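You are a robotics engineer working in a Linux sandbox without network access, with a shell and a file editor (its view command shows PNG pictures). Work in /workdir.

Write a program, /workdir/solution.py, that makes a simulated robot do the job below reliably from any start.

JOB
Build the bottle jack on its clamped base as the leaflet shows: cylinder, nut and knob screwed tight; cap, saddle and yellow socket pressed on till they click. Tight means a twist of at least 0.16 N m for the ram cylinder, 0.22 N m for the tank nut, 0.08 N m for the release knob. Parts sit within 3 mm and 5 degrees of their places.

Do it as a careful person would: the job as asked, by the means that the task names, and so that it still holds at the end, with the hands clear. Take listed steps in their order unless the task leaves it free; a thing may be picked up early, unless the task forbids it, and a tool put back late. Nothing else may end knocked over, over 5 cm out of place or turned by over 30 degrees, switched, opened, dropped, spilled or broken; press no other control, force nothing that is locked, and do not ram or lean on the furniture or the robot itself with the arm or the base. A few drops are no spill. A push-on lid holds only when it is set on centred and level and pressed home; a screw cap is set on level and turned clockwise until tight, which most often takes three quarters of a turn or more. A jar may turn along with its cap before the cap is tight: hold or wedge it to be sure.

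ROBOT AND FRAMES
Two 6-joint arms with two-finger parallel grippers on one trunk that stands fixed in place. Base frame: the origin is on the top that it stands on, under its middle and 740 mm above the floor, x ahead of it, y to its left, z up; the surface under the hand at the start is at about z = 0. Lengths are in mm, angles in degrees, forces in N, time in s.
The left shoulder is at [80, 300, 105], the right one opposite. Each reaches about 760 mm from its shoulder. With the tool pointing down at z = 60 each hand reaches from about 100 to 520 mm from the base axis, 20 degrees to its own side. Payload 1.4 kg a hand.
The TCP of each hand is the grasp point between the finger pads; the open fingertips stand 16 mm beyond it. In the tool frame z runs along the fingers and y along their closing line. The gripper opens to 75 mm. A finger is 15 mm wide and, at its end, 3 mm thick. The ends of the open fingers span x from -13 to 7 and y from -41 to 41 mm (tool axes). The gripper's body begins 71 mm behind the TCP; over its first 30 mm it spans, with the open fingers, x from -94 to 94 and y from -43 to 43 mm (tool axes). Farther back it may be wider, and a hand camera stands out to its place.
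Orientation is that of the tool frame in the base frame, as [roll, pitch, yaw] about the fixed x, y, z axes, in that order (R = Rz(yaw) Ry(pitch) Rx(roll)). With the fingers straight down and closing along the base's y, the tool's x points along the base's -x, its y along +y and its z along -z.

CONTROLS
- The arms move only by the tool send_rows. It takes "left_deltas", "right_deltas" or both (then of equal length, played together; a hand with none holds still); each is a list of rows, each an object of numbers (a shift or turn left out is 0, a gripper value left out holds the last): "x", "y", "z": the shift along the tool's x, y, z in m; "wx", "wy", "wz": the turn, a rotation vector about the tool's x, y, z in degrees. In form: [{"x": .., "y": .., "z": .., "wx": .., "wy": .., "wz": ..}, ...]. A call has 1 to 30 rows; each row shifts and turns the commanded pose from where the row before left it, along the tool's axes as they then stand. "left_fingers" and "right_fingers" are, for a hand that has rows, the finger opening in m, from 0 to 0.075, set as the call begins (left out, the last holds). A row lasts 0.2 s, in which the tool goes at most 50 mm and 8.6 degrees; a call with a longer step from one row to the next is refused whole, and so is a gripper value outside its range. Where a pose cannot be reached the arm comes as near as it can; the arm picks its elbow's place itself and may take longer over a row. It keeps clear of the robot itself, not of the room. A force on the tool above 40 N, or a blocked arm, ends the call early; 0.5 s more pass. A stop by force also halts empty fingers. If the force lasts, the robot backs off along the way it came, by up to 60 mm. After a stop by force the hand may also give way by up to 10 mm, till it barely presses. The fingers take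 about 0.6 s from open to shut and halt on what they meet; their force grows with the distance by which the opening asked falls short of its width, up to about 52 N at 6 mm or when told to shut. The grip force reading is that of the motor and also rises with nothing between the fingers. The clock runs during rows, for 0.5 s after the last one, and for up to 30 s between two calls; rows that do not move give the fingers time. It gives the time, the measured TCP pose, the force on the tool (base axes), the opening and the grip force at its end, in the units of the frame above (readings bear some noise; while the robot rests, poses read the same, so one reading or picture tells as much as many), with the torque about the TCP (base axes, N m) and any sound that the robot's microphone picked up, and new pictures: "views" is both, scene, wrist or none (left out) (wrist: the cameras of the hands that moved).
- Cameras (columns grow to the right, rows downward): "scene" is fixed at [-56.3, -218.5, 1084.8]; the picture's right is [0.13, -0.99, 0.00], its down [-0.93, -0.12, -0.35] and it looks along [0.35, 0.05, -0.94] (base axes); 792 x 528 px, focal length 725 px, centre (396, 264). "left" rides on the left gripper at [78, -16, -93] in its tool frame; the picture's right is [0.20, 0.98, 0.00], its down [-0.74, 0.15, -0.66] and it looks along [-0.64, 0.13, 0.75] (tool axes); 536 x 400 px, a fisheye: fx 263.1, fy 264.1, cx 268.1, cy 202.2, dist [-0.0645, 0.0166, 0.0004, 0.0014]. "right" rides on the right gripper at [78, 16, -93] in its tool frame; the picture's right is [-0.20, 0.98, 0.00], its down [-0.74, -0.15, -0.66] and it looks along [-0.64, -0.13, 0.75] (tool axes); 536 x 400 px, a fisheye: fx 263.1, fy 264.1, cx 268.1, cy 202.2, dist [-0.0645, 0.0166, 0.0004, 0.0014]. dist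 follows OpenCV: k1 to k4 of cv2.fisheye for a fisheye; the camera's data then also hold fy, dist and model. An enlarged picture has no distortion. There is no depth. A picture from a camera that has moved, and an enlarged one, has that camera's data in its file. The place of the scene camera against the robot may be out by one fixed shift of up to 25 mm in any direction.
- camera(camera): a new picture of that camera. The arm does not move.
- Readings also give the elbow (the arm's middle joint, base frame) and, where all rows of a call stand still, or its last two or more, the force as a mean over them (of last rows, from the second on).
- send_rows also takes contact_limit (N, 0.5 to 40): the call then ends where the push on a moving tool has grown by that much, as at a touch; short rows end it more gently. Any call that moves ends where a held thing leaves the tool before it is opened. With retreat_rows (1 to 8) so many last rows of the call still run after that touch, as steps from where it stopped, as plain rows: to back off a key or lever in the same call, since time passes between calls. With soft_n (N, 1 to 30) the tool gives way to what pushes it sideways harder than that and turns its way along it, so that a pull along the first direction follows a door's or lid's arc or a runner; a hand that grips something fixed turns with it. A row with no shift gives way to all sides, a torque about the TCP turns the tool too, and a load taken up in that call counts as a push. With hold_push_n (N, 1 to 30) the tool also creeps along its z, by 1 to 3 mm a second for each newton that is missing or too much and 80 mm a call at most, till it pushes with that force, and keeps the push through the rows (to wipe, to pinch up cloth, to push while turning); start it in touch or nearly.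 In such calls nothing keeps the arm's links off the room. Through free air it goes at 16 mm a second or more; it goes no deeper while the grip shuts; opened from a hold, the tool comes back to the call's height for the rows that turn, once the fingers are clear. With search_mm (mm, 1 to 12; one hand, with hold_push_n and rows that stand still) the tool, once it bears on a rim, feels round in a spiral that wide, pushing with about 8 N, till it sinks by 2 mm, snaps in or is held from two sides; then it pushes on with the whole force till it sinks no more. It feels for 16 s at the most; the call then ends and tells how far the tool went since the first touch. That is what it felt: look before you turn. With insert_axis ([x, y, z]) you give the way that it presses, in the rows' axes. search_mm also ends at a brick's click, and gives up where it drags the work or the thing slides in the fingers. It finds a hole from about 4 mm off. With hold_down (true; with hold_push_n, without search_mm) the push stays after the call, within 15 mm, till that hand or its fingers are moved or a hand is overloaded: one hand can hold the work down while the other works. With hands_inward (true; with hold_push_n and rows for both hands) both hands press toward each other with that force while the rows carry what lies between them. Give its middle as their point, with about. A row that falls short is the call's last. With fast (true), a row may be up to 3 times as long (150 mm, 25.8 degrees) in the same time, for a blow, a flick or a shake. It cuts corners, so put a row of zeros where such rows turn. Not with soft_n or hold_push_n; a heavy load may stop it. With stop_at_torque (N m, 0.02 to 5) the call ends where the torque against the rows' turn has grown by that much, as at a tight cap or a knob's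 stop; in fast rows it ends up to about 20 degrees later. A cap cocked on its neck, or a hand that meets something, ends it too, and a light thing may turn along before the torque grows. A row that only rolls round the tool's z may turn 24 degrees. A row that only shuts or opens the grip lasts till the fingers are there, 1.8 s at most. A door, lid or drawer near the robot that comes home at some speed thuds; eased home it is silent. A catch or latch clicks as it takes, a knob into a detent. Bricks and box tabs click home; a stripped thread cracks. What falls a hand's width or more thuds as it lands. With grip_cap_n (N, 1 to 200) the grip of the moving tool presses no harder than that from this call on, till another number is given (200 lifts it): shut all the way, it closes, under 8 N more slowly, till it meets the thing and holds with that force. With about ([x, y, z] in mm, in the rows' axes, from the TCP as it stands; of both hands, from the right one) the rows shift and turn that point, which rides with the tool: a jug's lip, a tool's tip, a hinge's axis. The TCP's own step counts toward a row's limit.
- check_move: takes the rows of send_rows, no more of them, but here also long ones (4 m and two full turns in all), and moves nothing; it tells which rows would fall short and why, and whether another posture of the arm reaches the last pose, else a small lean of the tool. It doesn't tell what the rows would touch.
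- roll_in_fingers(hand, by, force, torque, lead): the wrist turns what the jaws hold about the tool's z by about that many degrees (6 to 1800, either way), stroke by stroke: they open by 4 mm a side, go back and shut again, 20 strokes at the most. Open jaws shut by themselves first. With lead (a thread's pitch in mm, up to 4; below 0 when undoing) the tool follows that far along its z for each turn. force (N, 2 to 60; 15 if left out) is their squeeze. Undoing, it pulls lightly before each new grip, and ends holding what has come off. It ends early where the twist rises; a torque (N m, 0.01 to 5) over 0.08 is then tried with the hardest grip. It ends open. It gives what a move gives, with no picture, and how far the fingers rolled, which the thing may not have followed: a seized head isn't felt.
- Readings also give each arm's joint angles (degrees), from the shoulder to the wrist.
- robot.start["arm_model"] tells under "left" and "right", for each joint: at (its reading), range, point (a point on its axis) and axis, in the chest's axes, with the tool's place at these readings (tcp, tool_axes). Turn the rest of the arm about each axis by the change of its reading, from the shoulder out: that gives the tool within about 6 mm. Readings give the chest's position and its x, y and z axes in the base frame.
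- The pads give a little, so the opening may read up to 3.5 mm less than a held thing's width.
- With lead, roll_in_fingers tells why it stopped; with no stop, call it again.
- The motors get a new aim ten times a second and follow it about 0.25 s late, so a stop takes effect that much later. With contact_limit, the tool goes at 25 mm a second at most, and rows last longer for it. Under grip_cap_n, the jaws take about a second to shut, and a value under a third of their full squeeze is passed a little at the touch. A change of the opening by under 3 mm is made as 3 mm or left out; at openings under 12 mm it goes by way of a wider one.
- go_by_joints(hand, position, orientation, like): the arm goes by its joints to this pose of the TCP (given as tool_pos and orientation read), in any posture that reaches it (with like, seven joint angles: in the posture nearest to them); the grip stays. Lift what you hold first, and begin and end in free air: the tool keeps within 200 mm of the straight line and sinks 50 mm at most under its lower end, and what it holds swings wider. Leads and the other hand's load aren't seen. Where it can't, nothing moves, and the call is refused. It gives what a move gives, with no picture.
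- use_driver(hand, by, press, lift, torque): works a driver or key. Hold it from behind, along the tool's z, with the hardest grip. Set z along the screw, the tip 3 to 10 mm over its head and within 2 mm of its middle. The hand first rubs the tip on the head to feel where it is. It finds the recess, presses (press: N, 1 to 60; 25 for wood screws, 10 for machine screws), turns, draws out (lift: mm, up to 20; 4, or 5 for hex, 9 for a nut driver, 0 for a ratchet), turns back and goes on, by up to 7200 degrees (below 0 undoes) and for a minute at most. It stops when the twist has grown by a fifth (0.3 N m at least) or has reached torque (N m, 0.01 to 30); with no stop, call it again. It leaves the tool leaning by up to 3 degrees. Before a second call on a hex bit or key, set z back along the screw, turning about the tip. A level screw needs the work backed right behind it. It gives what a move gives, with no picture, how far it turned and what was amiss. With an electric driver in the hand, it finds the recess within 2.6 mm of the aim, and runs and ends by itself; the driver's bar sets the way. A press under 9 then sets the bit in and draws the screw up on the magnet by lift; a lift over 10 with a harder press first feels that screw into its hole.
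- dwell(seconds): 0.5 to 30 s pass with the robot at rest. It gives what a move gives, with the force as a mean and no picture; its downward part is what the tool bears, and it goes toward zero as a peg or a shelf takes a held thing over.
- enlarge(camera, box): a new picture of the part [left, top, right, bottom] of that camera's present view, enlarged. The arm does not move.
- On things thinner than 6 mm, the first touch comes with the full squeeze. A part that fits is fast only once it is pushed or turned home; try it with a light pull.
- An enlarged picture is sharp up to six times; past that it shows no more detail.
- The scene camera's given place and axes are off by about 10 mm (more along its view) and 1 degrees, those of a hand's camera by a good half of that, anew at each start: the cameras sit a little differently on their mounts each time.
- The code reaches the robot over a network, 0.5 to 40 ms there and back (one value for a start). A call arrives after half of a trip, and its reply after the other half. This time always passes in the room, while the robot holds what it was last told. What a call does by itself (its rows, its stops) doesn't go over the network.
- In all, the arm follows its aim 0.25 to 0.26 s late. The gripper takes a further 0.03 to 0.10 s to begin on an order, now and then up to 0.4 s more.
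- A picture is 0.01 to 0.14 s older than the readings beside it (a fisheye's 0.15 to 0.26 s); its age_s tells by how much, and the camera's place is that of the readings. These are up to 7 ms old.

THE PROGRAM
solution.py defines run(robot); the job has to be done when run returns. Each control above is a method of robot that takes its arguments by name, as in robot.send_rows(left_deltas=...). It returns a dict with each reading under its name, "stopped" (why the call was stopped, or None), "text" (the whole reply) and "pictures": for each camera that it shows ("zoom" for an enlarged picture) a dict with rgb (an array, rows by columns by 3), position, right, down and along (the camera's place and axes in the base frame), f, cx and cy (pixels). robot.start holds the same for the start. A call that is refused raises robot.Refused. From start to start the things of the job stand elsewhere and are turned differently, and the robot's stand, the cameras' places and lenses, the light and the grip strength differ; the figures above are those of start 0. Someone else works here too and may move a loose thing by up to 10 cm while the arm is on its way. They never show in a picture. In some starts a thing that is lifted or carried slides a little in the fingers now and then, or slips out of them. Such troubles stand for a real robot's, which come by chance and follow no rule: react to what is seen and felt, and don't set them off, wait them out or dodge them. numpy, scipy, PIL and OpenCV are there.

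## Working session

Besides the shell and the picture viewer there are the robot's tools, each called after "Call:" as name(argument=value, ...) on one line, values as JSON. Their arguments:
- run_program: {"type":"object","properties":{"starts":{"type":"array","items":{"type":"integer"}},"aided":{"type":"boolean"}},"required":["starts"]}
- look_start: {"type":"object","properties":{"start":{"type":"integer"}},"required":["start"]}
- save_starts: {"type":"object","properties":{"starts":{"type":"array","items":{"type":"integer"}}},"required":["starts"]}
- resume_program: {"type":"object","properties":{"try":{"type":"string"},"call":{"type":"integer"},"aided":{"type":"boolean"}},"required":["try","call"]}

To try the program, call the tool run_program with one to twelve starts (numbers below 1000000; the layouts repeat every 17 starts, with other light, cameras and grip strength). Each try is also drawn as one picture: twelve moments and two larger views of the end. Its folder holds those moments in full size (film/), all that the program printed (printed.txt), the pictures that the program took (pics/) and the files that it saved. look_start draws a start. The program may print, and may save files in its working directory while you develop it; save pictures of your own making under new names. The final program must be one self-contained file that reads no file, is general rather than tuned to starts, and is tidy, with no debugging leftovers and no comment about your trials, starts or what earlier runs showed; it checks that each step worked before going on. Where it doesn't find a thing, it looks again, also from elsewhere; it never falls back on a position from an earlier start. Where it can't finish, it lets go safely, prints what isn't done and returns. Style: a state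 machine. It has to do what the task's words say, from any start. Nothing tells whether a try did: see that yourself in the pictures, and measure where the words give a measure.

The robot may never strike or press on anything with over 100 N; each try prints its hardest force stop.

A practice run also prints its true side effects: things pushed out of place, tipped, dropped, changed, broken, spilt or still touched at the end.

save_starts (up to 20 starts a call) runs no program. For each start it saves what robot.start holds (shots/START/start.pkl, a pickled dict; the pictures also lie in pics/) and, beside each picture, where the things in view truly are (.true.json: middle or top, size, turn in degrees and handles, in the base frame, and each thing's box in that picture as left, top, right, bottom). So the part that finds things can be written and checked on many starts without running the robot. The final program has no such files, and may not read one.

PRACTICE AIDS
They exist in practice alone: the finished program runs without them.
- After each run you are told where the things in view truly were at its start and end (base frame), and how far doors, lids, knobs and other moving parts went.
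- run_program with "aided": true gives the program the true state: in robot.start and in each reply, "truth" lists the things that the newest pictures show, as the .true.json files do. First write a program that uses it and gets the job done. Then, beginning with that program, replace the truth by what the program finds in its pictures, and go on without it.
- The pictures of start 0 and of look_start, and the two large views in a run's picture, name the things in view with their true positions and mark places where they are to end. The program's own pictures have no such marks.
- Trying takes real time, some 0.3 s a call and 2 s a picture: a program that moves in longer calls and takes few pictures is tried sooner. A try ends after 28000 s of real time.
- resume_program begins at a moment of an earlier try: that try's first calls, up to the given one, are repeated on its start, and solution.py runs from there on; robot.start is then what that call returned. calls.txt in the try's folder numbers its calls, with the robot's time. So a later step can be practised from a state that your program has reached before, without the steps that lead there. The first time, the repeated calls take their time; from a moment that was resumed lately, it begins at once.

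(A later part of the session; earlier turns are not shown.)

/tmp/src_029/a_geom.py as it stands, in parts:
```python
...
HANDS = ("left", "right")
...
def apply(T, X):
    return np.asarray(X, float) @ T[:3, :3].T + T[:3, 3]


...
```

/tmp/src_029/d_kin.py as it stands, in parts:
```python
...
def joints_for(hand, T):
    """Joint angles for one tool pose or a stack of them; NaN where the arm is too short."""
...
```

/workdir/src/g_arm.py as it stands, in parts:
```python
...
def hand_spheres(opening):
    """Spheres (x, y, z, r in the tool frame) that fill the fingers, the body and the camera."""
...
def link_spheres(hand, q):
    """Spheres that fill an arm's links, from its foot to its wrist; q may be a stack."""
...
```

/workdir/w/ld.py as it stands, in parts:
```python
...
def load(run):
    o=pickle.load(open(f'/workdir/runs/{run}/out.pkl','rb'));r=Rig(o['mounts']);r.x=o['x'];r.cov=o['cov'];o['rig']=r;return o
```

```bash
cd /workdir; cat src/i_plan.py
```

```text
# ---------------------------------------------------------------------------
# The parts, in the leaflet's order, and how to get each to its seat
# ---------------------------------------------------------------------------

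@dataclasses.dataclass(frozen=True)
class Part:
    seat: tuple          # its foot in the jack's frame, when home
    width: float         # across the grip
    band: tuple          # the heights between which it can be gripped
    heights: tuple       # where to grip it
    squeeze: float       # N
    mass: float          # kg
    clear: float         # it is free of the jack this far over the seat,
    fine: float          # the close fit begins here,
    stop: float = 0.0    # and here it meets its thread or its catch
    onto: str = "jack"   # the thing that centres it
    over: str = ""       # the loose part that it covers
    clicks: bool = False
    pitch: float = 0.0
    torque: float = 0.0  # N m that count as tight
    lean: float = 20.0   # the favoured lean of the tool
    yaws: int = 24       # like grips around its axis


PARTS = {
    "knob": Part((50, -40, 22), 23.7, (22.5, 32), (27,), 35, 0.04, 12, 12, 7.5, pitch=1.25, torque=0.08, lean=10),
    "cap": Part((50, 34, 24), 18, (1, 13.4), (8, 10.5), 35, 0.01, 8, 8, 1.5, clicks=True, lean=10),
    "seal": Part((0, 0, 18), 58, (0, 3.4), (1.8,), 14, 0.01, 9, 9, lean=0),
    "cylinder": Part((0, 0, 18), 32, (10, 101), (70, 85), 55, 0.25, 9, 8.6, 4.5, pitch=1.5, torque=0.16),
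    "ram": Part((0, 0, 18), 24, (2, 132.5), (125, 75), 50, 0.42, 112, 112, onto="cylinder", lean=30),
    "tank": Part((0, 0, 22), 56, (5, 99), (65, 80), 35, 0.25, 139, 4.6, over="seal", lean=30),
    "nut": Part((0, 0, 122), 44, (10.5, 22.5), (17.5, 19), 45, 0.15, 39, 20.5, 4.5, "ram", "tank", pitch=1.5, torque=0.22, yaws=6),
    "saddle": Part((0, 0, 152), 30, (0.5, 15), (8,), 50, 0.07, 8, 8, 1.5, "ram", clicks=True),
    "plunger": Part((92, -2, 24), 12, (39, 58), (50,), 35, 0.05, 36, 36),
    "socket": Part((92, 5, 74), 19, (22.3, 22.3), (22.3,), 50, 0.05, 10, 10, 6.5, over="plunger", clicks=True, lean=10, yaws=1),
}
FINGERS_DOWN = np.diag([-1.0, 1.0, -1.0])
HOVER = 14.0
IMPOSSIBLE = -1000.0
GripLine = collections.namedtuple("GripLine", "frame width contact leans handicap")
Grasps = collections.namedtuple("Grasps", "poses worth widths ways")


def jaw_opening(name, width, gap=5.0):
    return min(75.0, width + 2 * gap + 6 * (name == "nut"))


def grip_lines(name, makeshift):
    """The sides from which a part can be gripped; the origin of each frame is the point to grip."""
    part, shape, leans = PARTS[name], SHAPES[name], range(-170, 186, 5 if makeshift else 10)
    if name == "socket":
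        tube, mouth = np.linspace((0, -31, 22.3), (0, 31, 22.3), 80), np.linspace((-9, 0, 22.3), (9, 0, 22.3), 80)
        return ([GripLine(pose((0, y, 22.3)) @ spin(yaw), part.width, tube, leans, 0) for y in (2, 10) for yaw in (90, -90)]
                + [GripLine(spin(yaw) @ pose((-4, 0, 22.3)), 64, mouth, leans, 1) for yaw in (0, 180)])
    lines = [GripLine(pose(height * EZ), part.width, np.outer(np.linspace(*part.band, 80), EZ), leans, 0) for height in part.heights]
    if makeshift and name == "nut":
        lines.append(GripLine(pose(5 * EZ) @ spin(30), 56, np.linspace(0.3 * EZ, 9.6 * EZ, 80), leans, 2))
    if makeshift and name in ("cap", "saddle", "plunger"):
        face = shape.middle + np.linspace(-EX, EX, 80) * (shape.high[0] - 1.5)
        lines += [GripLine(pose(shape.middle, rot(EY * 90)) @ spin(yaw), shape.high[2], face, (0,), 1) for yaw in (90, -90)]
    return lines


@functools.lru_cache(maxsize=None)
def grasps(name, makeshift):
    """Tool poses in the part's frame, the worth and width of each, and its three ways out (shifts in the tool's axes).

    The makeshift set is finer and has grips with the very fingertips, for parts that lie awkwardly.
    """
    part, shape, found = PARTS[name], SHAPES[name], []
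    depths = (9.5, 13.5) if name == "seal" else (0,) if name in ("cylinder", "tank") else (0, 4, 8, 10.5)
    if makeshift:
        depths = {"seal": (9.5, 13.5, 14.4), "cylinder": (0, 6), "tank": (0, 6), "plunger": (4, 10.5, 12, 13.4)}.get(name, (2, 7, 10.5, 12.5))
    for frame, width, contact, leans, handicap in grip_lines(name, makeshift):
        length = norm(contact[-1] - contact[0])
        hand, shut = hand_spheres(width + 6), np.vstack([hand_spheres(0), hand_spheres(width / 2)])
        for lean, depth in itertools.product(leans, depths):
            G = frame @ pose(R=rot(EY * -lean) @ FINGERS_DOWN) @ pose(-depth * EZ)
            x, _, z = apply(inv(G), contact).T
            pad = length * np.mean((z < 16) & (z > -14) & (x < 6) & (x > 0.886 * z - 20))
            if (shape.distance(apply(G, hand[:, :3]), 45) - hand[:, 3] < 2 + 2 * (hand[:, 2] < -60)).any():
                continue
            ways = []
            for way in WAYS_OUT:
                reaches = np.arange(10, 125, 5)
                gaps = (shape.distance(apply(G, shut[:, :3] + reaches[:, None, None] * way), 55) - shut[:, 3]).min(1)
                hits = (shape.distance(apply(G, hand[:, :3] + reaches[:, None, None] * way), 45) - hand[:, 3]).min() < 0
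                ways.append(way * reaches[np.argmax(gaps > 12)] if gaps.max() > 12 and not hits else np.full(3, np.nan))
            worth = 3 * min(pad / min(length, 18), 1) - 3 - abs(lean - part.lean) / 40 - depth / 30 - 2 * (depth > 12 and name == "seal")
            found.append((G, worth - handicap, width, ways))
    return Grasps(*(np.array(column) for column in zip(*found)))


def raised(T, height):
    T = np.array(T)
    T[..., 2, 3] += height
    return T


def backed_off(T, way):
    T = np.array(T)
    T[..., :3, 3] += (T[..., :3, :3] @ way[..., None])[..., 0]
    return T


class Site:
    """A pose of a part, and how well each grasp of each hand can take or leave it there."""

    def __init__(self, cell, name, grips, T, lift, seat=False, taken=False):
        self.cell, self.name, self.grips, self.T, self.lift, self.seat, self.taken = cell, name, grips, T, lift, seat, taken
        self.rest = self       # where the part is once it has been let go here
        self.screwing = seat and PARTS[name].pitch > 0
        yaws = 24 if self.screwing else PARTS[name].yaws
        self.turns = np.array([spin(360 * k / yaws) for k in range(yaws)])
        G, _, widths, ways = grips
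        self.tools = tools = T @ self.turns @ G[:, None]
        hand = hand_spheres(widths.min())
        low = (tools[..., 2, :] @ np.c_[hand[:, :3], np.ones(len(hand))].T - hand[:, 3]).min(2)
        steep = (tools[..., 2, 2] < (-0.68 if seat and PARTS[name].clicks else -0.15)) & (low > -2 * (name == "seal"))
        self.merit, self.checked = np.full((2, *tools.shape[:2], 3), IMPOSSIBLE), False
        for merit, arm in zip(self.merit, cell.arms.values()):
            g, k = np.nonzero(steep)
            reach = arm.margin(tools[g, k]) > 2
            g, k = g[reach], k[reach]
            margin = np.min([arm.margin(raised(tools[g, k], height)) for height in (0, lift)], 0)
            overhang = np.linalg.norm(tools[g, k, :2, 3] - apply(T, SHAPES[name].middle)[:2], axis=1)
            strain = np.abs(arm.joints(tools[g, k])[:, 4:]) @ (1 / 150, 1 / 300) + np.maximum(overhang * PARTS[name].mass - 5, 0)
            strain += seat * 9 * np.maximum(tools[g, k, 2, 2] + 0.7, 0)
            for tried in cell.tried:
                strain += (np.abs(tools[g, k] - tried)[:, :3] < (0.3, 0.3, 0.3, 30)).all((1, 2))
            for w in range(3):
                least = np.minimum(margin, arm.margin(backed_off(tools[g, k], ways[g, w])) + 1)
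                merit[g, k, w] = np.where(least > 2, np.minimum(least - 8, 0) / 5 - strain - 0.4 * w, IMPOSSIBLE)
        self.sum_up()

    def room(self, arm, tools, pending):
        """The clearance of the pending grasps, with the jaws open and shut; a little of it is left within the robot's berth."""
        gaps, widths = np.full(pending.shape, -1.0), self.grips.widths
        for width in set(widths):
            these, shut = pending & (widths == width)[:, None], hand_spheres(width)
            if these.any():
                spheres = np.vstack([hand_spheres(jaw_opening(self.name, width, 4)), shut[shut[:, 2] > -5]])
                to_robot, to_things = arm.gaps(tools[these], spheres, [self.name], parked=True)
                gaps[these] = np.minimum(np.maximum(to_robot - arm.berth, (to_robot + 5) / 20), to_things)
        return gaps

    def check_room(self):
        """Take into account what stands around."""
        lowest = 2 + 6 * self.seat if self.name == "seal" else -3 * (self.seat and PARTS[self.name].clicks)
        for merit, arm in zip(self.merit, self.cell.arms.values()):
            room = self.room(arm, raised(self.tools, lowest), merit.max(2) > IMPOSSIBLE)
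            room = np.minimum(room, self.room(arm, raised(self.tools, self.lift), room > 0))
            pending = room > 0
            for w in range(3):
                gaps = np.where(pending & (merit[..., w] > IMPOSSIBLE), room, -1)
                for share in (0.45, 1):
                    tools = backed_off(self.tools, share * self.grips.ways[:, None, w])
                    gaps = np.minimum(gaps, self.room(arm, tools, gaps > 0))
                merit[..., w] = np.where(gaps > 0, merit[..., w] - 6 / (np.abs(gaps) + 1.5), IMPOSSIBLE)
                pending &= gaps < np.minimum(room, 6)
        self.checked = True
        self.sum_up()

    def sum_up(self):
        self.total = self.merit.max(3)
        if self.screwing:
            free = np.cumprod([np.roll(self.total > -4, k, axis=2) for k in range(1, 9)], 0)
            self.sweep = 15 * free.sum(0)
            self.total = np.where(self.sweep >= 60, self.total + (self.sweep - 120) / 40, IMPOSSIBLE)
            if self.taken:
                self.total[..., np.arange(24) % (24 // PARTS[self.name].yaws) > 0] = IMPOSSIBLE
        self.worth = self.total.max(2)

    def rule_out(self, hold):
        alike = (np.abs(self.tools - hold.tool())[..., :3, :] < (0.01, 0.01, 0.01, 2)).all((2, 3))
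        self.merit[HANDS.index(hold.arm.hand), alike] = IMPOSSIBLE
        self.sum_up()

    def hold(self, hand, g):
        """The best way for a hand to use a grasp here."""
        G, _, widths, ways = self.grips
        k = self.total[hand, g].argmax()
        return Hold(self.cell.arms[HANDS[hand]], self.T, self.turns[k] @ G[g], widths[g],
                    ways[g, self.merit[hand, g, k].argmax()], self.lift, self.sweep[hand, g, k] if self.screwing else 0)


@dataclasses.dataclass
class Hold:
    arm: Arm
    part: np.ndarray    # the part's pose
    grasp: np.ndarray   # the tool in the part's frame
    width: float
    way: np.ndarray     # the way out of it
    lift: float
    sweep: float        # degrees that the tool can turn clockwise from here

    def tool(self):
        return self.part @ self.grasp

    def opening(self, name):
        """How wide to open the jaws on the way in: amply, unless something stands close by."""
        way = np.array([backed_off(self.tool(), self.way * share) for share in (0, 0.2, 0.45, 1)])
        return max((jaw_opening(name, self.width, gap) for gap in (4, 6, 8)), key=lambda opening: opening / 8 + min(
            self.arm.gaps(way, hand_spheres(opening), [name])[1].min(), 3))


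def best_chain(sites):
    """The best chain of legs from the first site to the last, each leg a pair of holds; and its worth."""
    grasp_worth = sites[0].grips.worth
    while True:
        taking = np.array([site.rest.worth + grasp_worth for site in sites]).reshape(len(sites), -1)
        leaving = np.array([site.worth - (site.rest is not site) for site in sites]).reshape(len(sites), -1)
        legs = np.array([(leaving + row).max(1) for row in taking]) - 3
        chains, totals = [[0, k] for k in range(len(sites))], legs[0]
        for _ in range(2):
            longer = totals[:, None] + legs
            chains = [chains[via] + [k] if longer[via, k] > totals[k] else chains[k]
                      for k, via in enumerate(longer.argmax(0))]
            totals = np.maximum(totals, longer.max(0))
        if totals[-1] < IMPOSSIBLE / 2:
            return [], IMPOSSIBLE
        pairs = list(zip(chains[-1], chains[-1][1:]))
        unchecked = [site for a, b in pairs for site in (sites[a].rest, sites[b]) if not site.checked]
        if unchecked:
            unchecked[0].check_room()
            continue
        choices = [divmod(int((taking[a] + leaving[b]).argmax()), len(grasp_worth)) for a, b in pairs]
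        holds = [(sites[a].rest.hold(*choice), sites[b].hold(*choice)) for (a, b), choice in zip(pairs, choices)]
        first = holds[0][0]
        if first.arm.is_allowed(first.tool(), first.opening(sites[0].name)):
            return holds, totals[-1] + 3
        sites[0].rule_out(first)


def free_spots(cell, name, count):
    """Points on the table, among the things but well clear of them, at which a part can be put down."""
    feet = np.array(list(ARM_FOOT.values()))
    planes = ConvexHull(np.vstack([feet] + [T[:3, 3] for T in cell.things.values()])[:, :2]).equations
    spots = TABLE_GRID[(TABLE_GRID[:, :2] @ planes[:, :2].T + planes[:, 2]).max(1) < 0]
    gaps = np.min([sphere_gaps(spots, 0, MAST), FOOT_PLATES.distance(spots, 200)]
                  + [shape.distance(apply(inv(T), spots), 200) for other, (shape, T, _) in cell.obstacles().items()
                     if other != name], 0)
    hands = (np.abs(cdist(spots, feet) - 365) < 155).sum(1)
    merit = np.minimum(gaps - SHAPES[name].radius - 55, 0) / 10 + (0, 4, 4.4) @ np.eye(3)[:, hands] + cell.chance.random(len(spots))
    return spots[np.argsort(-merit)[:count]] * (1, 1, 0)


def steady_tilts(name):
    return [tilt for tilt in (0, *TILTS.get(name, ())) if tilt < 180 and (name, tilt) != ("knob", 0)]


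def spare_sites(cell, name, makeshift):
    """Sites on the table at which a part can be put down and taken anew."""
    ways = [(tilt, tilt) for tilt in steady_tilts(name)[:None if makeshift else 1]] + [*SETTLES.get(name, {}).items()] * makeshift
    for k, spot in enumerate(free_spots(cell, name, 15)):
        tilts, turn = ways[k % len(ways)], cell.chance.uniform(0, 360)
        site, *rest = (Site(cell, name, grasps(name, makeshift), shifted(laid(name, tilt, turn), spot), 15)
                       for tilt in dict.fromkeys(tilts))
        site.rest = rest[0] if rest else site
        yield site


def plan_legs(cell, name, makeshift):
    """The legs that bring a part to its seat, by way of the table if no one grip serves at both ends; and their worth."""
    part, T, grips = PARTS[name], cell.things[name], grasps(name, makeshift)
    seat = Site(cell, name, grips, cell.rig.jack() @ pose(part.seat), part.clear + HOVER, seat=True)
    off = (inv(seat.T) @ T)[:3, 3]
    lift = 28 if name in ("ram", "plunger") else 15
    if norm(off[:2]) < 5 and off[2] < part.clear:
        lift = seat.lift - off[2]
        if part.pitch and off[2] < part.stop + 1:
            return best_chain([Site(cell, name, grips, T, 0, seat=True, taken=True)] * 2)
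    flip = pose(2 * SHAPES[name].middle, rot(EY * 180))
    sources = [Site(cell, name, grips, U, lift) for U in [T] + [T @ flip] * (name in EITHER_WAY and tilt_of(T) > 45)]
    spares = []
    while True:
        legs, worth = max((best_chain([source, *spares, seat]) for source in sources), key=lambda plan: plan[1])
        log("PLAN", name, worth, [(a.arm.hand, round(angle_between(a.grasp[:3, 2], -EZ)), a.grasp[2, 3].round(), b.part[:3, 3].round().tolist(), round(tilt_of(b.part)), b.sweep) for a, b in legs], makeshift)  # dev
        stuck = all(source.worth.max() == IMPOSSIBLE for source in sources)
        if stuck or len(spares) >= 45 + 45 * makeshift or worth > -7 - len(spares) / 3:
            return legs, worth
        spares += spare_sites(cell, name, makeshift)


def plan_aside(cell, arm):
    """A hold in which the part that a hand has can be put on the table, whatever its grip."""
    name, grasp = arm.held, inv(arm.grip)
    level = 90 - heading(grasp[:3, 1])
    rolls = (0,) if name == "socket" else (level, level + 180)
    places = np.array([shifted(laid(name, tilt, turn), spot) @ spin(roll) for spot in free_spots(cell, name, 12)
                       for tilt in (*steady_tilts(name), *SETTLES.get(name, ())) for turn in range(0, 360, 30) for roll in rolls])
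    margins = np.minimum(arm.margin(places @ grasp), arm.margin(raised(places @ grasp, 20)))
    places, margins = places[margins > 2], margins[margins > 2]
    if not len(places):
        raise Setback(f"there is no place for the {name}")
    gaps = arm.clearance(places @ grasp, hand_spheres(jaw_opening(name, arm.width)))
    best = (np.minimum(gaps, 0) + np.minimum(gaps, 10) / 10 + np.minimum(margins, 10) / 10 + 2 * places[:, 2, 2]).argmax()
    return Hold(arm, raised(places[best], max(-gaps[best], 0)), grasp, arm.width, np.zeros(3), 20, 0)
```

```bash
cd /workdir; cat w/a14.py; cat w/lg; cat w/sum; cat w/dev.py; cat w/exp7.py; ls runs/031_start136
```

```text
from off import *
for run in sorted(os.path.basename(r) for r in glob.glob(f'../runs/{sys.argv[1]}*')):
    d,recs=load_state(run,'knob')
    for l in open(f'../runs/{run}/log.txt'):
        if 'SETBACK' in l and 'reach' in l:
            k=int(l[1:].split('|')[0])
            if k not in recs: continue
            r=recs[k];h=r[1];q=joints_for(h,r[3]);sp=hand_spheres(66);c=make_cell(d,recs,k);o=c.arms[h].other()
            L=np.vstack([link_spheres(o.hand,o.q)[0],MAST]);A=np.vstack([np.c_[apply(r[3],sp[:,:3]),sp[:,3]],link_spheres(h,q)[0]]);G=cdist(A[:,:3],L[:,:3])-L[:,3]-A[:,3:];i,j=np.unravel_index(G.argmin(),G.shape)
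            print(run[-3:],k,h,l.split('meet the')[-1][:11],q.round(),o.q.round(),G.min().round(),i,j,A[i,:3].round(),'tcp',r[3][:3,3].round(),'gap',c.arms[h].gaps(c.arms[h].tool()[None],sp)[0].round())
#!/bin/bash
# lg run from to
cat $(ls -d /workdir/runs/${1%/}*/log.txt | head -1) | awk -F'[[|]' -v a=${2:-0} -v b=${3:-99999} '{if($0~/^\[[0-9]+\|/)n=$2; if(n+0>=a+0&&n+0<=b+0)print}' | sed -E 's/ (right|left) joints allow.*//; s/^\[([0-9]+)\|[0-9]+\|[0-9]+\]/\1/; s/\[ +/[/g; s/ +\]/]/g' | tr -s ' ' | cut -c1-220
#!/bin/bash
for d in /workdir/runs/$1*; do echo "== $(basename $d) $(tail -1 $d/log.txt | cut -c1-24)"; /workdir/w/lg $(basename $d)/ | sed 's/np.float64//g; s/np.int64//g' | grep -E "${2:-SETBACK|gone|Error|CHECK}" | cut -c1-${3:-150}; done
import pickle,time,os
LOG=open('log.txt','w');T0=time.time()
np.set_printoptions(precision=2,suppress=True,linewidth=200)
cv2.setNumThreads(1)
NCALL=[0];REC=open('rec.pkl','wb')
def log(*a): print(f'[{NCALL[0]}|{time.time()-T0:.0f}|{time.process_time():.0f}]',*[round(float(x),2) if isinstance(x,(float,np.floating)) else x for x in a],file=LOG,flush=True)
NAMES={'tank seal':'seal','jack ram':'ram','oil tank':'tank','pump plunger':'plunger','overload valve cap':'cap','release knob':'knob','ram cylinder':'cylinder','tank nut':'nut','jack saddle':'saddle','handle socket':'socket','valve stand':'stand','tube rack':'rack','seal rest':'rest','leaflet':'leaflet'}
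TRUTH={}
def true_pose(t): return pose((*t['centre'][:2],t['foot_top_z'][0] if not t['tilt'] else 0),rot(EZ*(t['yaw']+30*(t['name']=='tank nut'))))
class Spy:
    def __init__(s,r):
        s.r=r;s.start=r.start;s.Refused=r.Refused;s.note(r.start)
    def note(s,r):
        for t in r.get('truth') or []: TRUTH[NAMES.get(t['name'],t['name'])]=dict(t,call=NCALL[0])
    def __getattr__(s,n):
        def f(**k):
            NCALL[0]+=1
            r=getattr(s.r,n)(**k);s.note(r);return r
        return f
def pack(p,cell):
    return dict(jpg=cv2.imencode('.png',p.rgb)[1],f=p.f,cx=p.centre[0]+.5,cy=p.centre[1]+.5,position=p.told[:3,3],right=p.told[:3,0],down=p.told[:3,1],along=p.told[:3,2],camera=p.camera,
      stance=None if p.stance is None else (p.stance.hand,p.stance.q,p.stance.play),opening=cell.arms[p.camera].value('gripper_width') if p.stance else 0)

def keep(pic,name,fit):
    os.makedirs('ov',exist_ok=True)
    im=(255*(pic.rgb[:,:,::-1]/255.)**(1/1.4)).astype(np.uint8)
    X,_=fit.samples(fit.T)
    for u in pic.project(X): cv2.circle(im,(int(round(u[0]*16)),int(round(u[1]*16))),14,(255,255,0),-1,cv2.LINE_AA,4)
    cv2.putText(im,f'{NCALL[0]} {name} {fit.score:.2f}',(5,25),0,.9,(255,0,255),2)
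    cv2.imwrite(f'ov/{NCALL[0]:04d}_{name}.jpg',im)
def trace(c,control,k):
    h='left' if 'left_deltas' in k or k.get('hand')=='left' else 'right';a=c.arms[h];r=c.reply
    pickle.dump((NCALL[0],h,a.aim,a.reading(),r.get(h+'_mean force') or r[h+'_ft_force'],r[h+'_wrist_torque'],a.load,a.held,r['stopped']),REC);REC.flush()
    T=a.tool() if a.held is None else a.tool()@a.grip
    if 'jack' in c.things: T=inv(c.things['jack'])@T
    o={q:(round(v,3) if isinstance(v,float) else v) for q,v in k.items() if q not in('left_deltas','right_deltas','insert_axis','about')}
    extra=[l for l in r['text'].split('\n') if not l.startswith(('left_','right_','chest','t:','truth','left joints','right joints'))]
    log('   >',h[0],len(k.get(h+'_deltas',[])),' '.join(f'{q.split("_")[-2 if q.endswith(("_n","_mm")) else -1]}={v}' for q,v in o.items()),r['t'],T[:3,3].round(1),'tilt',np.degrees(T[:2,2]).round(1),'F',np.array(r.get(h+'_mean force') or r[h+'_ft_force']).round(1),'L',a.lead()[:3].round(1),'Tz',r[h+'_wrist_torque'][2],'w',a.value('gripper_width'),a.value('grip_force'),*[e[:130] for e in extra])
def snapshot(c,tag):
    r=c.rig
    pickle.dump(dict(call=NCALL[0],lenses=c.lenses,mounts=r.mounts,x=r.x,mean=r.mean,cov=r.cov,s=[(s['expect'].__name__,None if s['stance'] is None else s['stance'].__dict__,s['fit']) for s in r.sightings],things=c.things,built=c.built,truth=TRUTH,arms={h:(a.play,a.load,a.held,a.grip,a.aim) for h,a in c.arms.items()}),open(f'state_{tag}.pkl','wb'))
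    log('SNAPSHOT',tag,NCALL[0])
def restore(robot,path):
    d=pickle.load(open(path,'rb'));robot.start=dict(robot.start,pictures=d['lenses']);c=Cell(robot);r=c.rig
    r.mounts,r.x,r.mean,r.cov=d['mounts'],d['x'],d['mean'],d['cov'];c.things,c.built=d['things'],d['built'];NCALL[0]=d['call'];TRUTH.update(d['truth'])
    for e,st,f in d['s']:
        s=None
        if st: s=Stance(st['hand'],st['q']);s.__dict__.update(st)
        r.sightings.append(dict(expect=getattr(r,e),stance=s,fit=f,x=None))
    for h,v in d['arms'].items(): a=c.arms[h];a.play,a.load,a.held,a.grip,a.aim=v
    return c
def keep_wide(c,p):
    os.makedirs('ov',exist_ok=True);im=p.rgb[:,:,::-1].copy();cv2.putText(im,f'{NCALL[0]}',(5,25),0,.9,(255,0,255),2);cv2.imwrite(f'ov/{NCALL[0]:04d}_wide.jpg',im);log('wide',p.camera)
def run(robot):
    robot=Spy(robot)
    try:
        if RESUME:
            c=restore(robot,RESUME);job=Job(robot);job.cell=job.finder.cell=c;job.run(job.next_part)
        else:
            job=Job(robot);job.run(job.wake)
        log('END',job.cell.built)
    except Exception:
        import traceback;log(traceback.format_exc());print('CRASH')
calls.txt
film
film.png
log.txt
ov
pics
printed.txt
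rec.pkl
solution.py
```

```bash
cd /workdir; cat src/d_kin.py; grep -n "SETBACK" runs/031_start136/log.txt | cut -c1-260| head -5; grep -n "SETBACK" runs/031_start128/log.txt | cut -c1-260| head -5;  grep -n "SETBACK" runs/031_start126/log.txt | cut -c1-260| head -8
```

```text
# ---------------------------------------------------------------------------
# Arm kinematics. Joint angles are zero with the upper arm upright, the forearm
# ahead and the fingers down; both arms turn about the same axes.
# ---------------------------------------------------------------------------

ARM_FOOT = {"left": np.array([60.0, 300.0, 0.0]), "right": np.array([60.0, -300.0, 0.0])}
JOINT_POINTS = np.array([(0, 0, 64.1), (20, 0, 105), (20, 0, 369), (265, 0, 429), (265, 0, 355), (265, 0, 319.75)])
JOINT_AXES = np.array([EZ, EY, EY, EY, EX, EZ])
TOOL_AT_ZERO = pose((221, 0, 188.75), np.diag([-1.0, 1.0, -1.0]))
WRIST_IN_TOOL = np.array([-44.0, 0.0, -166.25])
JOINT_LOW = np.array([-148.0, -88.0, -88.0, -178.0, -88.0, -118.0])
JOINT_HIGH = np.array([148.0, 118.0, 85.0, -2.0, 88.0, 118.0])
JOINT_STIFFNESS = np.radians([80.0, 80.0, 80.0, 10.0, 10.0, 10.0])
GRAVITY = 9.81
FRICTION = 4.5     # N that the joints' friction may add to the vertical force


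def chain(hand, q):
    """Joint points, joint axes and the tool pose at these joint angles."""
    T, points, axes = pose(ARM_FOOT[hand]), [], []
    for point, axis, angle in zip(JOINT_POINTS, JOINT_AXES, q):
        points.append(apply(T, point))
        axes.append(T[:3, :3] @ axis)
        R = rot(axis * angle)
        T = T @ pose(point - R @ point, R)
    return np.array(points), np.array(axes), T @ TOOL_AT_ZERO


def forward(hand, q):
    """The tool pose at these joint angles; q may be a stack."""
    q, T = np.radians(q), pose(ARM_FOOT[hand])
    for k, (point, axis) in enumerate(zip(JOINT_POINTS, JOINT_AXES)):
        angle, K = q[..., k, None, None], np.zeros((4, 4))
        K[:3, :3], K[:3, 3] = skew(axis), -skew(axis) @ point
        T = T @ (np.eye(4) + np.sin(angle) * K + (1 - np.cos(angle)) * (K @ K))
    return T @ TOOL_AT_ZERO


def joints_for(hand, T):
    """Joint angles for one tool pose or a stack of them; NaN where the arm is too short."""
    R = T[..., :3, :3]
    w = T[..., :3, 3] + R @ WRIST_IN_TOOL - ARM_FOOT[hand]
    yaw = np.arctan2(w[..., 1], w[..., 0])
    c, s = np.cos(yaw)[..., None], np.sin(yaw)[..., None]
    M = R * [-1, 1, -1]
    ahead, aside = c * M[..., 0, :] + s * M[..., 1, :], c * M[..., 1, :] - s * M[..., 0, :]
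    pitch = np.arctan2(ahead[..., 2], M[..., 2, 2])
    r = np.hypot(w[..., 0], w[..., 1]) + 74 * np.sin(pitch) - 20
    z = w[..., 2] + 74 * np.cos(pitch) - 105
    upper, fore, span = 264.0, math.hypot(245, 60), np.hypot(r, z)
    with np.errstate(invalid="ignore"):
        bend = np.arccos((span ** 2 - upper ** 2 - fore ** 2) / (2 * upper * fore))
    shoulder = np.arctan2(r, z) - np.arctan2(fore * np.sin(bend), upper + fore * np.cos(bend))
    elbow = bend - math.atan2(245, 60)
    return np.degrees(np.stack([yaw, shoulder, elbow, pitch - shoulder - elbow,
                                -np.arcsin(np.clip(aside[..., 2], -1, 1)),
                                np.arctan2(aside[..., 0], aside[..., 1])], -1))


def joint_margin(q):
    """Degrees left to the nearest joint limit or to the stretched elbow; below zero if out of reach."""
    margin = np.minimum(np.minimum(q - JOINT_LOW, JOINT_HIGH - q).min(-1), q[..., 2] + 58)
    return np.nan_to_num(margin, nan=-90.0)


def joint_leads(hand, q, force):
    """Degrees by which the aim must lead each soft joint for the tool to exert a force."""
    points, axes, tool = chain(hand, q)
    return np.cross(axes, tool[:3, 3] - points) @ force / 1000 / JOINT_STIFFNESS


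def reading_pose(reply, hand):
    R = Rotation.from_euler("xyz", reply[hand + "_orientation"], degrees=True).as_matrix()
    return pose(reply[hand + "_tool_pos"], R)


def rows_along(poses):
    """Rows for send_rows that lead from the first of these poses through the others."""
    rows = []
    for A, B in zip(poses, poses[1:]):
        step = inv(A) @ B
        values = np.r_[step[:3, 3] / 1000, rotvec(step)]
        rows.append({k: round(float(v), 6) for k, v in zip(("x", "y", "z", "wx", "wy", "wz"), values)})
    return rows


92:[71|186|25] SETBACK survey out of reach, approached as far as the arm can: row 1 (row 1: the arm would meet the other arm; short by 22.0 mm and 2.0 degrees)
97:[73|187|26] SETBACK survey out of reach, approached as far as the arm can: row 1 (row 1: the arm would meet the other arm; short by 4.0 mm and 0.0 degrees)
102:[75|189|26] SETBACK survey out of reach, approached as far as the arm can: row 1 (row 1: the arm would meet the other arm; short by 4.0 mm and 0.0 degrees)
107:[77|190|26] SETBACK survey out of reach, approached as far as the arm can: row 1 (row 1: the arm would meet the other arm; short by 5.0 mm and 0.0 degrees)
112:[79|192|26] SETBACK survey out of reach, approached as far as the arm can: row 1 (row 1: the arm would meet the other arm; short by 5.0 mm and 0.0 degrees)
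114:[94|254|28] SETBACK survey out of reach, approached as far as the arm can: row 25 (row 25: the arm would meet the other arm; short by 20.0 mm and 2.0 degrees)
748:[612|1163|76] SETBACK take the nut is not where it was
117:[87|245|40] SETBACK take the knob is not where it was
167:[121|347|67] SETBACK take stopped in row 4 (right hand): the force on the tool passed its limit at 40 N (the readings are from after the stop); the commanded pose is now the measured one
257:[188|528|112] SETBACK take out of reach, approached as far as the arm can: row 3 (row 3: the arm would meet the robot's body; short by 5.0 mm and 0.0 degrees)
```

```bash
cd /workdir; cat w/off.py; w/lg 031_start136 50 75 | cut -c1-200 | tail -30
```

```text
from lib import *
import json
def load_state(run,tag):
    d=pickle.load(open(glob.glob(f'/workdir/runs/{run}*/state_{tag}.pkl')[0],'rb'))
    recs={};f=open(glob.glob(f'/workdir/runs/{run}*/rec.pkl')[0],'rb')
    try:
        while 1: r=pickle.load(f);recs[r[0]]=r
    except EOFError: pass
    return d,recs
def make_cell(d,recs,call):
    reply={'pictures':d['lenses'],'text':''}
    last={}
    for h in HANDS:
        r=[v for k,v in recs.items() if k<=call and v[1]==h][-1];last[h]=r
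        reply[h+'_tool_pos']=r[3][:3,3];reply[h+'_orientation']=Rotation.from_matrix(r[3][:3,:3]).as_euler('xyz',degrees=True);reply[h+'_gripper_width']=75
    class R: start=reply
    c=Cell(R);r=c.rig;r.mounts,r.x,r.mean,r.cov=d['mounts'],d['x'],d['mean'],d['cov'];c.things,c.built=dict(d['things']),d['built']
    for e,st,f in d['s']:
        s=None
        if st: s=Stance(st['hand'],st['q']);s.__dict__.update(st)
        r.sightings.append(dict(expect=getattr(r,e),stance=s,fit=f,x=None))
    for h,a in c.arms.items():
        a.aim,a.load,a.held=last[h][2],last[h][6],last[h][7]
    return c
def pics_by_call(run):
    d=glob.glob(f'/workdir/runs/{run}*')[0]
    calls=[int(l.split()[0]) for l in open(d+'/calls.txt') if 'enlarge' in l]
    return dict(zip(calls,sorted(glob.glob(d+'/pics/*_zoom.png'),key=lambda f:int(os.path.basename(f).split('_')[0]))))
def load_pic(f,c=None,hand=None,sharpest=math.inf):
    j=json.load(open(f[:-3]+'json'));j['rgb']=cv2.imread(f)[:,:,::-1];p=Picture(j,sharpest)
    if c:
        p.camera,p.stance=hand,c.stance(hand)
        p.robot=np.vstack([MAST]+[link_spheres(h,a.q)[0,:12] if h==hand else a.body() for h,a in c.arms.items()])
    return p
def why_tight(c,a,T):
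    names=list(c.obstacles());T=np.array(T);print('margin',a.margin(T),'unknown',c.unknown_height())
    g0=a.clearance(T,a.spheres(),names);print('self',g0)
    for n in names:
        g=a.clearance(T,a.spheres(),[m for m in names if m!=n])
        if ((g<g0-.01)&(g<30)).any(): print(n,g)
61 examine scene cap [279.44 -30.57 -0.07] [(0.53, 0.68, 1.0, 0), (0.44, 0.66, 1.0, 180), (0.3, 0.65, 1.0, 90), (0.3, 0.61, 0.88, 90), (0.26, 0.68, 0.86, 90)]
61 found cap [279.36 -30.5 0.] 0.02
62 examine scene knob [256.56 -111.46 -0.24] [(0.61, 0.85, 1.0, 0), (0.42, 0.86, 1.0, 68), (0.33, 0.69, 1.0, 68), (0.24, 0.73, 1.0, 68), (0.22, 0.59, 1.0, 68)]
62 found knob [256.3 -111.18 0.] -0.01
63 > l 15 121.5 [-95.3 -84.8 251.8] tilt [31.3 12.6] F [1. 0.6 0.6] L [0.8 0.6 0.1] Tz -0.01 w 75.0 0.1
64 wide left
64 leaflet 0.97 0.3 0.2 [599.65 -368.66 0.12]
64 found leaflet [599.79 -368.85 0.] -82.85
65 examine left stand [427.98 -188.87 1.12] [(0.8, 0.92, 1.0, 0), (0.23, 0.71, 1.0, 0)]
65 found stand [428.68 -189.94 0.] -88.73
66 sight left plunger 0.75 -0.03 0.7 [0.14 -0.44 -0.01 -0.11 0.02 -0.01] 0.54
66 found plunger [284.58 148.68 6.] -57.73
67 examine left socket [475.21 101.85 -0.17] [(0.78, 0.95, 0.98, 0), (0.6, 0.74, 0.98, 0), (0.48, 0.87, 0.98, 91), (0.25, 0.71, 0.95, 90)]
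67 found socket [475.09 101.87 0.] -167.83
68 examine left cylinder [767.86 308.46 16.79] [(0.27, 0.44, 0.7, 90), (0.26, 0.45, 0.81, 90), (0.11, 0.31, 0.76, 90), (0.11, 0.3, 0.73, 90), (0.12, 0.28, 0.69, 90)]
69 > l 15 129.6 [-423.3 -192.8 315.6] tilt [-29. 21.4] F [1. -0.6 -1.] L [-0.7 -0.2 1.4] Tz -0.02 w 75.0 0.0
70 > r 30 137.0 [-62.5 -253.3 228.4] tilt [-14.2 30.5] F [0.7 -4.9 -3.3] L [-107.2 64.5 -13.8] Tz 0.05 w 75.0 0.0
71 > r 11 137.8 [-65.9 -269.4 227.4] tilt [-15.2 31.] F [-0.2 0.6 0.7] L [-91.5 61. -13.3] Tz -0.01 w 75.0 0.1 right hand out of reach, approached as far as the arm can: row 1 (row 1: the arm would me
71 SETBACK survey out of reach, approached as far as the arm can: row 1 (row 1: the arm would meet the other arm; short by 22.0 mm and 2.0 degrees)
71 STATE recover None
72 > r 0 seconds=1 139.3 [-66. -269.3 227.3] tilt [-15.2 31.] F [0. -0. -0.1] L [-0.1 -0.1 0.1] Tz -0.02 w 75.0 0.1
72 STATE survey None
73 > r 4 140.0 [-66. -269.3 227.3] tilt [-15.2 31.] F [0.4 -0.3 -0.8] L [0.9 6.8 7.3] Tz 0.02 w 75.0 0.0 right hand out of reach, approached as far as the arm can: row 1 (row 1: the arm would meet the
73 SETBACK survey out of reach, approached as far as the arm can: row 1 (row 1: the arm would meet the other arm; short by 4.0 mm and 0.0 degrees)
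73 STATE recover None
74 > r 0 seconds=1 141.5 [-66. -269.3 227.3] tilt [-15.2 31.] F [0.1 -0. 0.] L [0. 0. 0.] Tz 0.01 w 75.0 0.1
74 STATE survey None
75 > r 4 142.2 [-66. -269.3 227.3] tilt [-15.2 31.] F [-0.2 0.4 0.1] L [0.9 6.8 7.2] Tz 0.01 w 75.0 0.1 right hand out of reach, approached as far as the arm can: row 1 (row 1: the arm would meet the 
75 SETBACK survey out of reach, approached as far as the arm can: row 1 (row 1: the arm would meet the other arm; short by 4.0 mm and 0.0 degrees)
75 STATE recover None
```

```bash
cd /workdir; grep -n "^\[70|" runs/031_start136/log.txt | cut -c1-900; grep -n "^\[71|" runs/031_start136/log.txt | cut -c1-900; sed -n 68,73p runs/031_start136/calls.txt | cut -c1-500; cd w; cat > a18.py <<'E'
from off import *
run=sys.argv[1]
recs={};f=open(glob.glob(f'/workdir/runs/{run}*/rec.pkl')[0],'rb')
try:
    while 1: r=pickle.load(f);recs[r[0]]=r
except EOFError: pass
for k in map(int,sys.argv[2:]):
    B={}
    for h in HANDS:
        r=[v for kk,v in recs.items() if kk<=k and v[1]==h][-1];q=joints_for(h,r[3]);sp=hand_spheres(75)
        print(k,h,q.round(),joints_for(h,r[2]).round(),r[3][:3,3],r[2][:3,3],r[8])
        B[h]=np.vstack([link_spheres(h,q)[0],np.c_[apply(r[3],sp[:,:3]),sp[:,3]]])
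    A,L=B['left'],B['right'];G=cdist(A[:,:3],L[:,:3])-L[:,3]-A[:,3:];i,j=np.unravel_index(G.argmin(),G.shape)
    print(G.min(),i,j,len(A),A[i],L[j])
E
python3 a18.py 031_start136 69 70 71; python3 a18.py 031_start128 93 94
```

```text
90:[70|185|25]    > r 30  137.0 [ -62.5 -253.3  228.4] tilt [-14.2  30.5] F [ 0.7 -4.9 -3.3] L [-107.2   64.5  -13.8] Tz 0.05 w 75.0 0.0
91:[71|186|25]    > r 11  137.8 [ -65.9 -269.4  227.4] tilt [-15.2  31. ] F [-0.2  0.6  0.7] L [-91.5  61.  -13.3] Tz -0.01 w 75.0 0.1 right hand out of reach, approached as far as the arm can: row 1 (row 1: the arm would meet the other arm; short by 22.0 mm and 2.
92:[71|186|25] SETBACK survey out of reach, approached as far as the arm can: row 1 (row 1: the arm would meet the other arm; short by 22.0 mm and 2.0 degrees)
93:[71|186|25] STATE recover None
68 125.5 s enlarge
69 129.6 s send_rows
70 137.0 s send_rows
71 137.8 s send_rows
72 139.3 s dwell
73 140.0 s send_rows
69 left [ 55. -25. -10.  -8.  -0.  -0.] [ 55. -25. -10.  -8.  -0.  -0.] [179.4 469.  326.8] [178.69 468.82 328.22] None
69 right [-55. -25. -10.  -8.   0.  -0.] [-55. -25. -10.  -8.   0.   0.] [ 179.7 -469.6  327.8] [ 178.04 -469.27  328.22] None
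326.31595623364245 7 7 81 [  7.13 224.87 344.13  62.  ] [   7.64 -225.44  344.48   62.  ]
70 left [ 55. -25. -10.  -8.  -0.  -0.] [ 55. -25. -10.  -8.  -0.  -0.] [179.4 469.  326.8] [178.69 468.82 328.22] None
70 right [ 87.  17. -28.  -8. -30. -77.] [  98.   13.  -13.  -31.  -22. -100.] [128.2  93.6 233. ] [ 21.04 158.06 219.16] None
48.46012475503812 7 14 81 [  7.13 224.87 344.13  62.  ] [ 82.   118.03 414.98  38.  ]
71 left [ 55. -25. -10.  -8.  -0.  -0.] [ 55. -25. -10.  -8.  -0.  -0.] [179.4 469.  326.8] [178.69 468.82 328.22] None
71 right [ 90.  18. -28.  -8. -32. -78.] [  98.   13.  -13.  -31.  -22. -100.] [112.5  97.1 232.5] [ 21.04 158.06 219.16] None
36.92730293082167 7 14 81 [  7.13 224.87 344.13  62.  ] [ 61.01 119.48 412.97  38.  ]
93 left [ 55. -25.  -9.  -8.   0.   0.] [ 55. -25. -10.  -8.  -0.  -0.] [177.3 468.3 326.6] [178.05 469.28 328.23] None
93 right [-55. -25. -10.  -8.   0.  -0.] [-55. -25. -10.  -8.  -0.  -0.] [ 179.6 -469.2  327.7] [ 178.69 -468.81  328.22] None
325.2631462355428 7 7 81 [  6.24 223.4  343.32  62.  ] [   7.91 -225.85  344.71   62.  ]
94 left [ 55. -25.  -9.  -8.   0.   0.] [ 55. -25. -10.  -8.  -0.  -0.] [177.3 468.3 326.6] [178.05 469.28 328.23] None
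94 right [ 83.  17. -24. -29.   5. -98.] [  87.   18.  -24.  -30.    6. -101.] [ 57.4 179.5 258.6] [ 24.53 186.61 256.89] None
1.3157814587685124 7 77 81 [  6.24 223.4  343.32  62.  ] [-18.94 145.94 365.1   21.  ]
```

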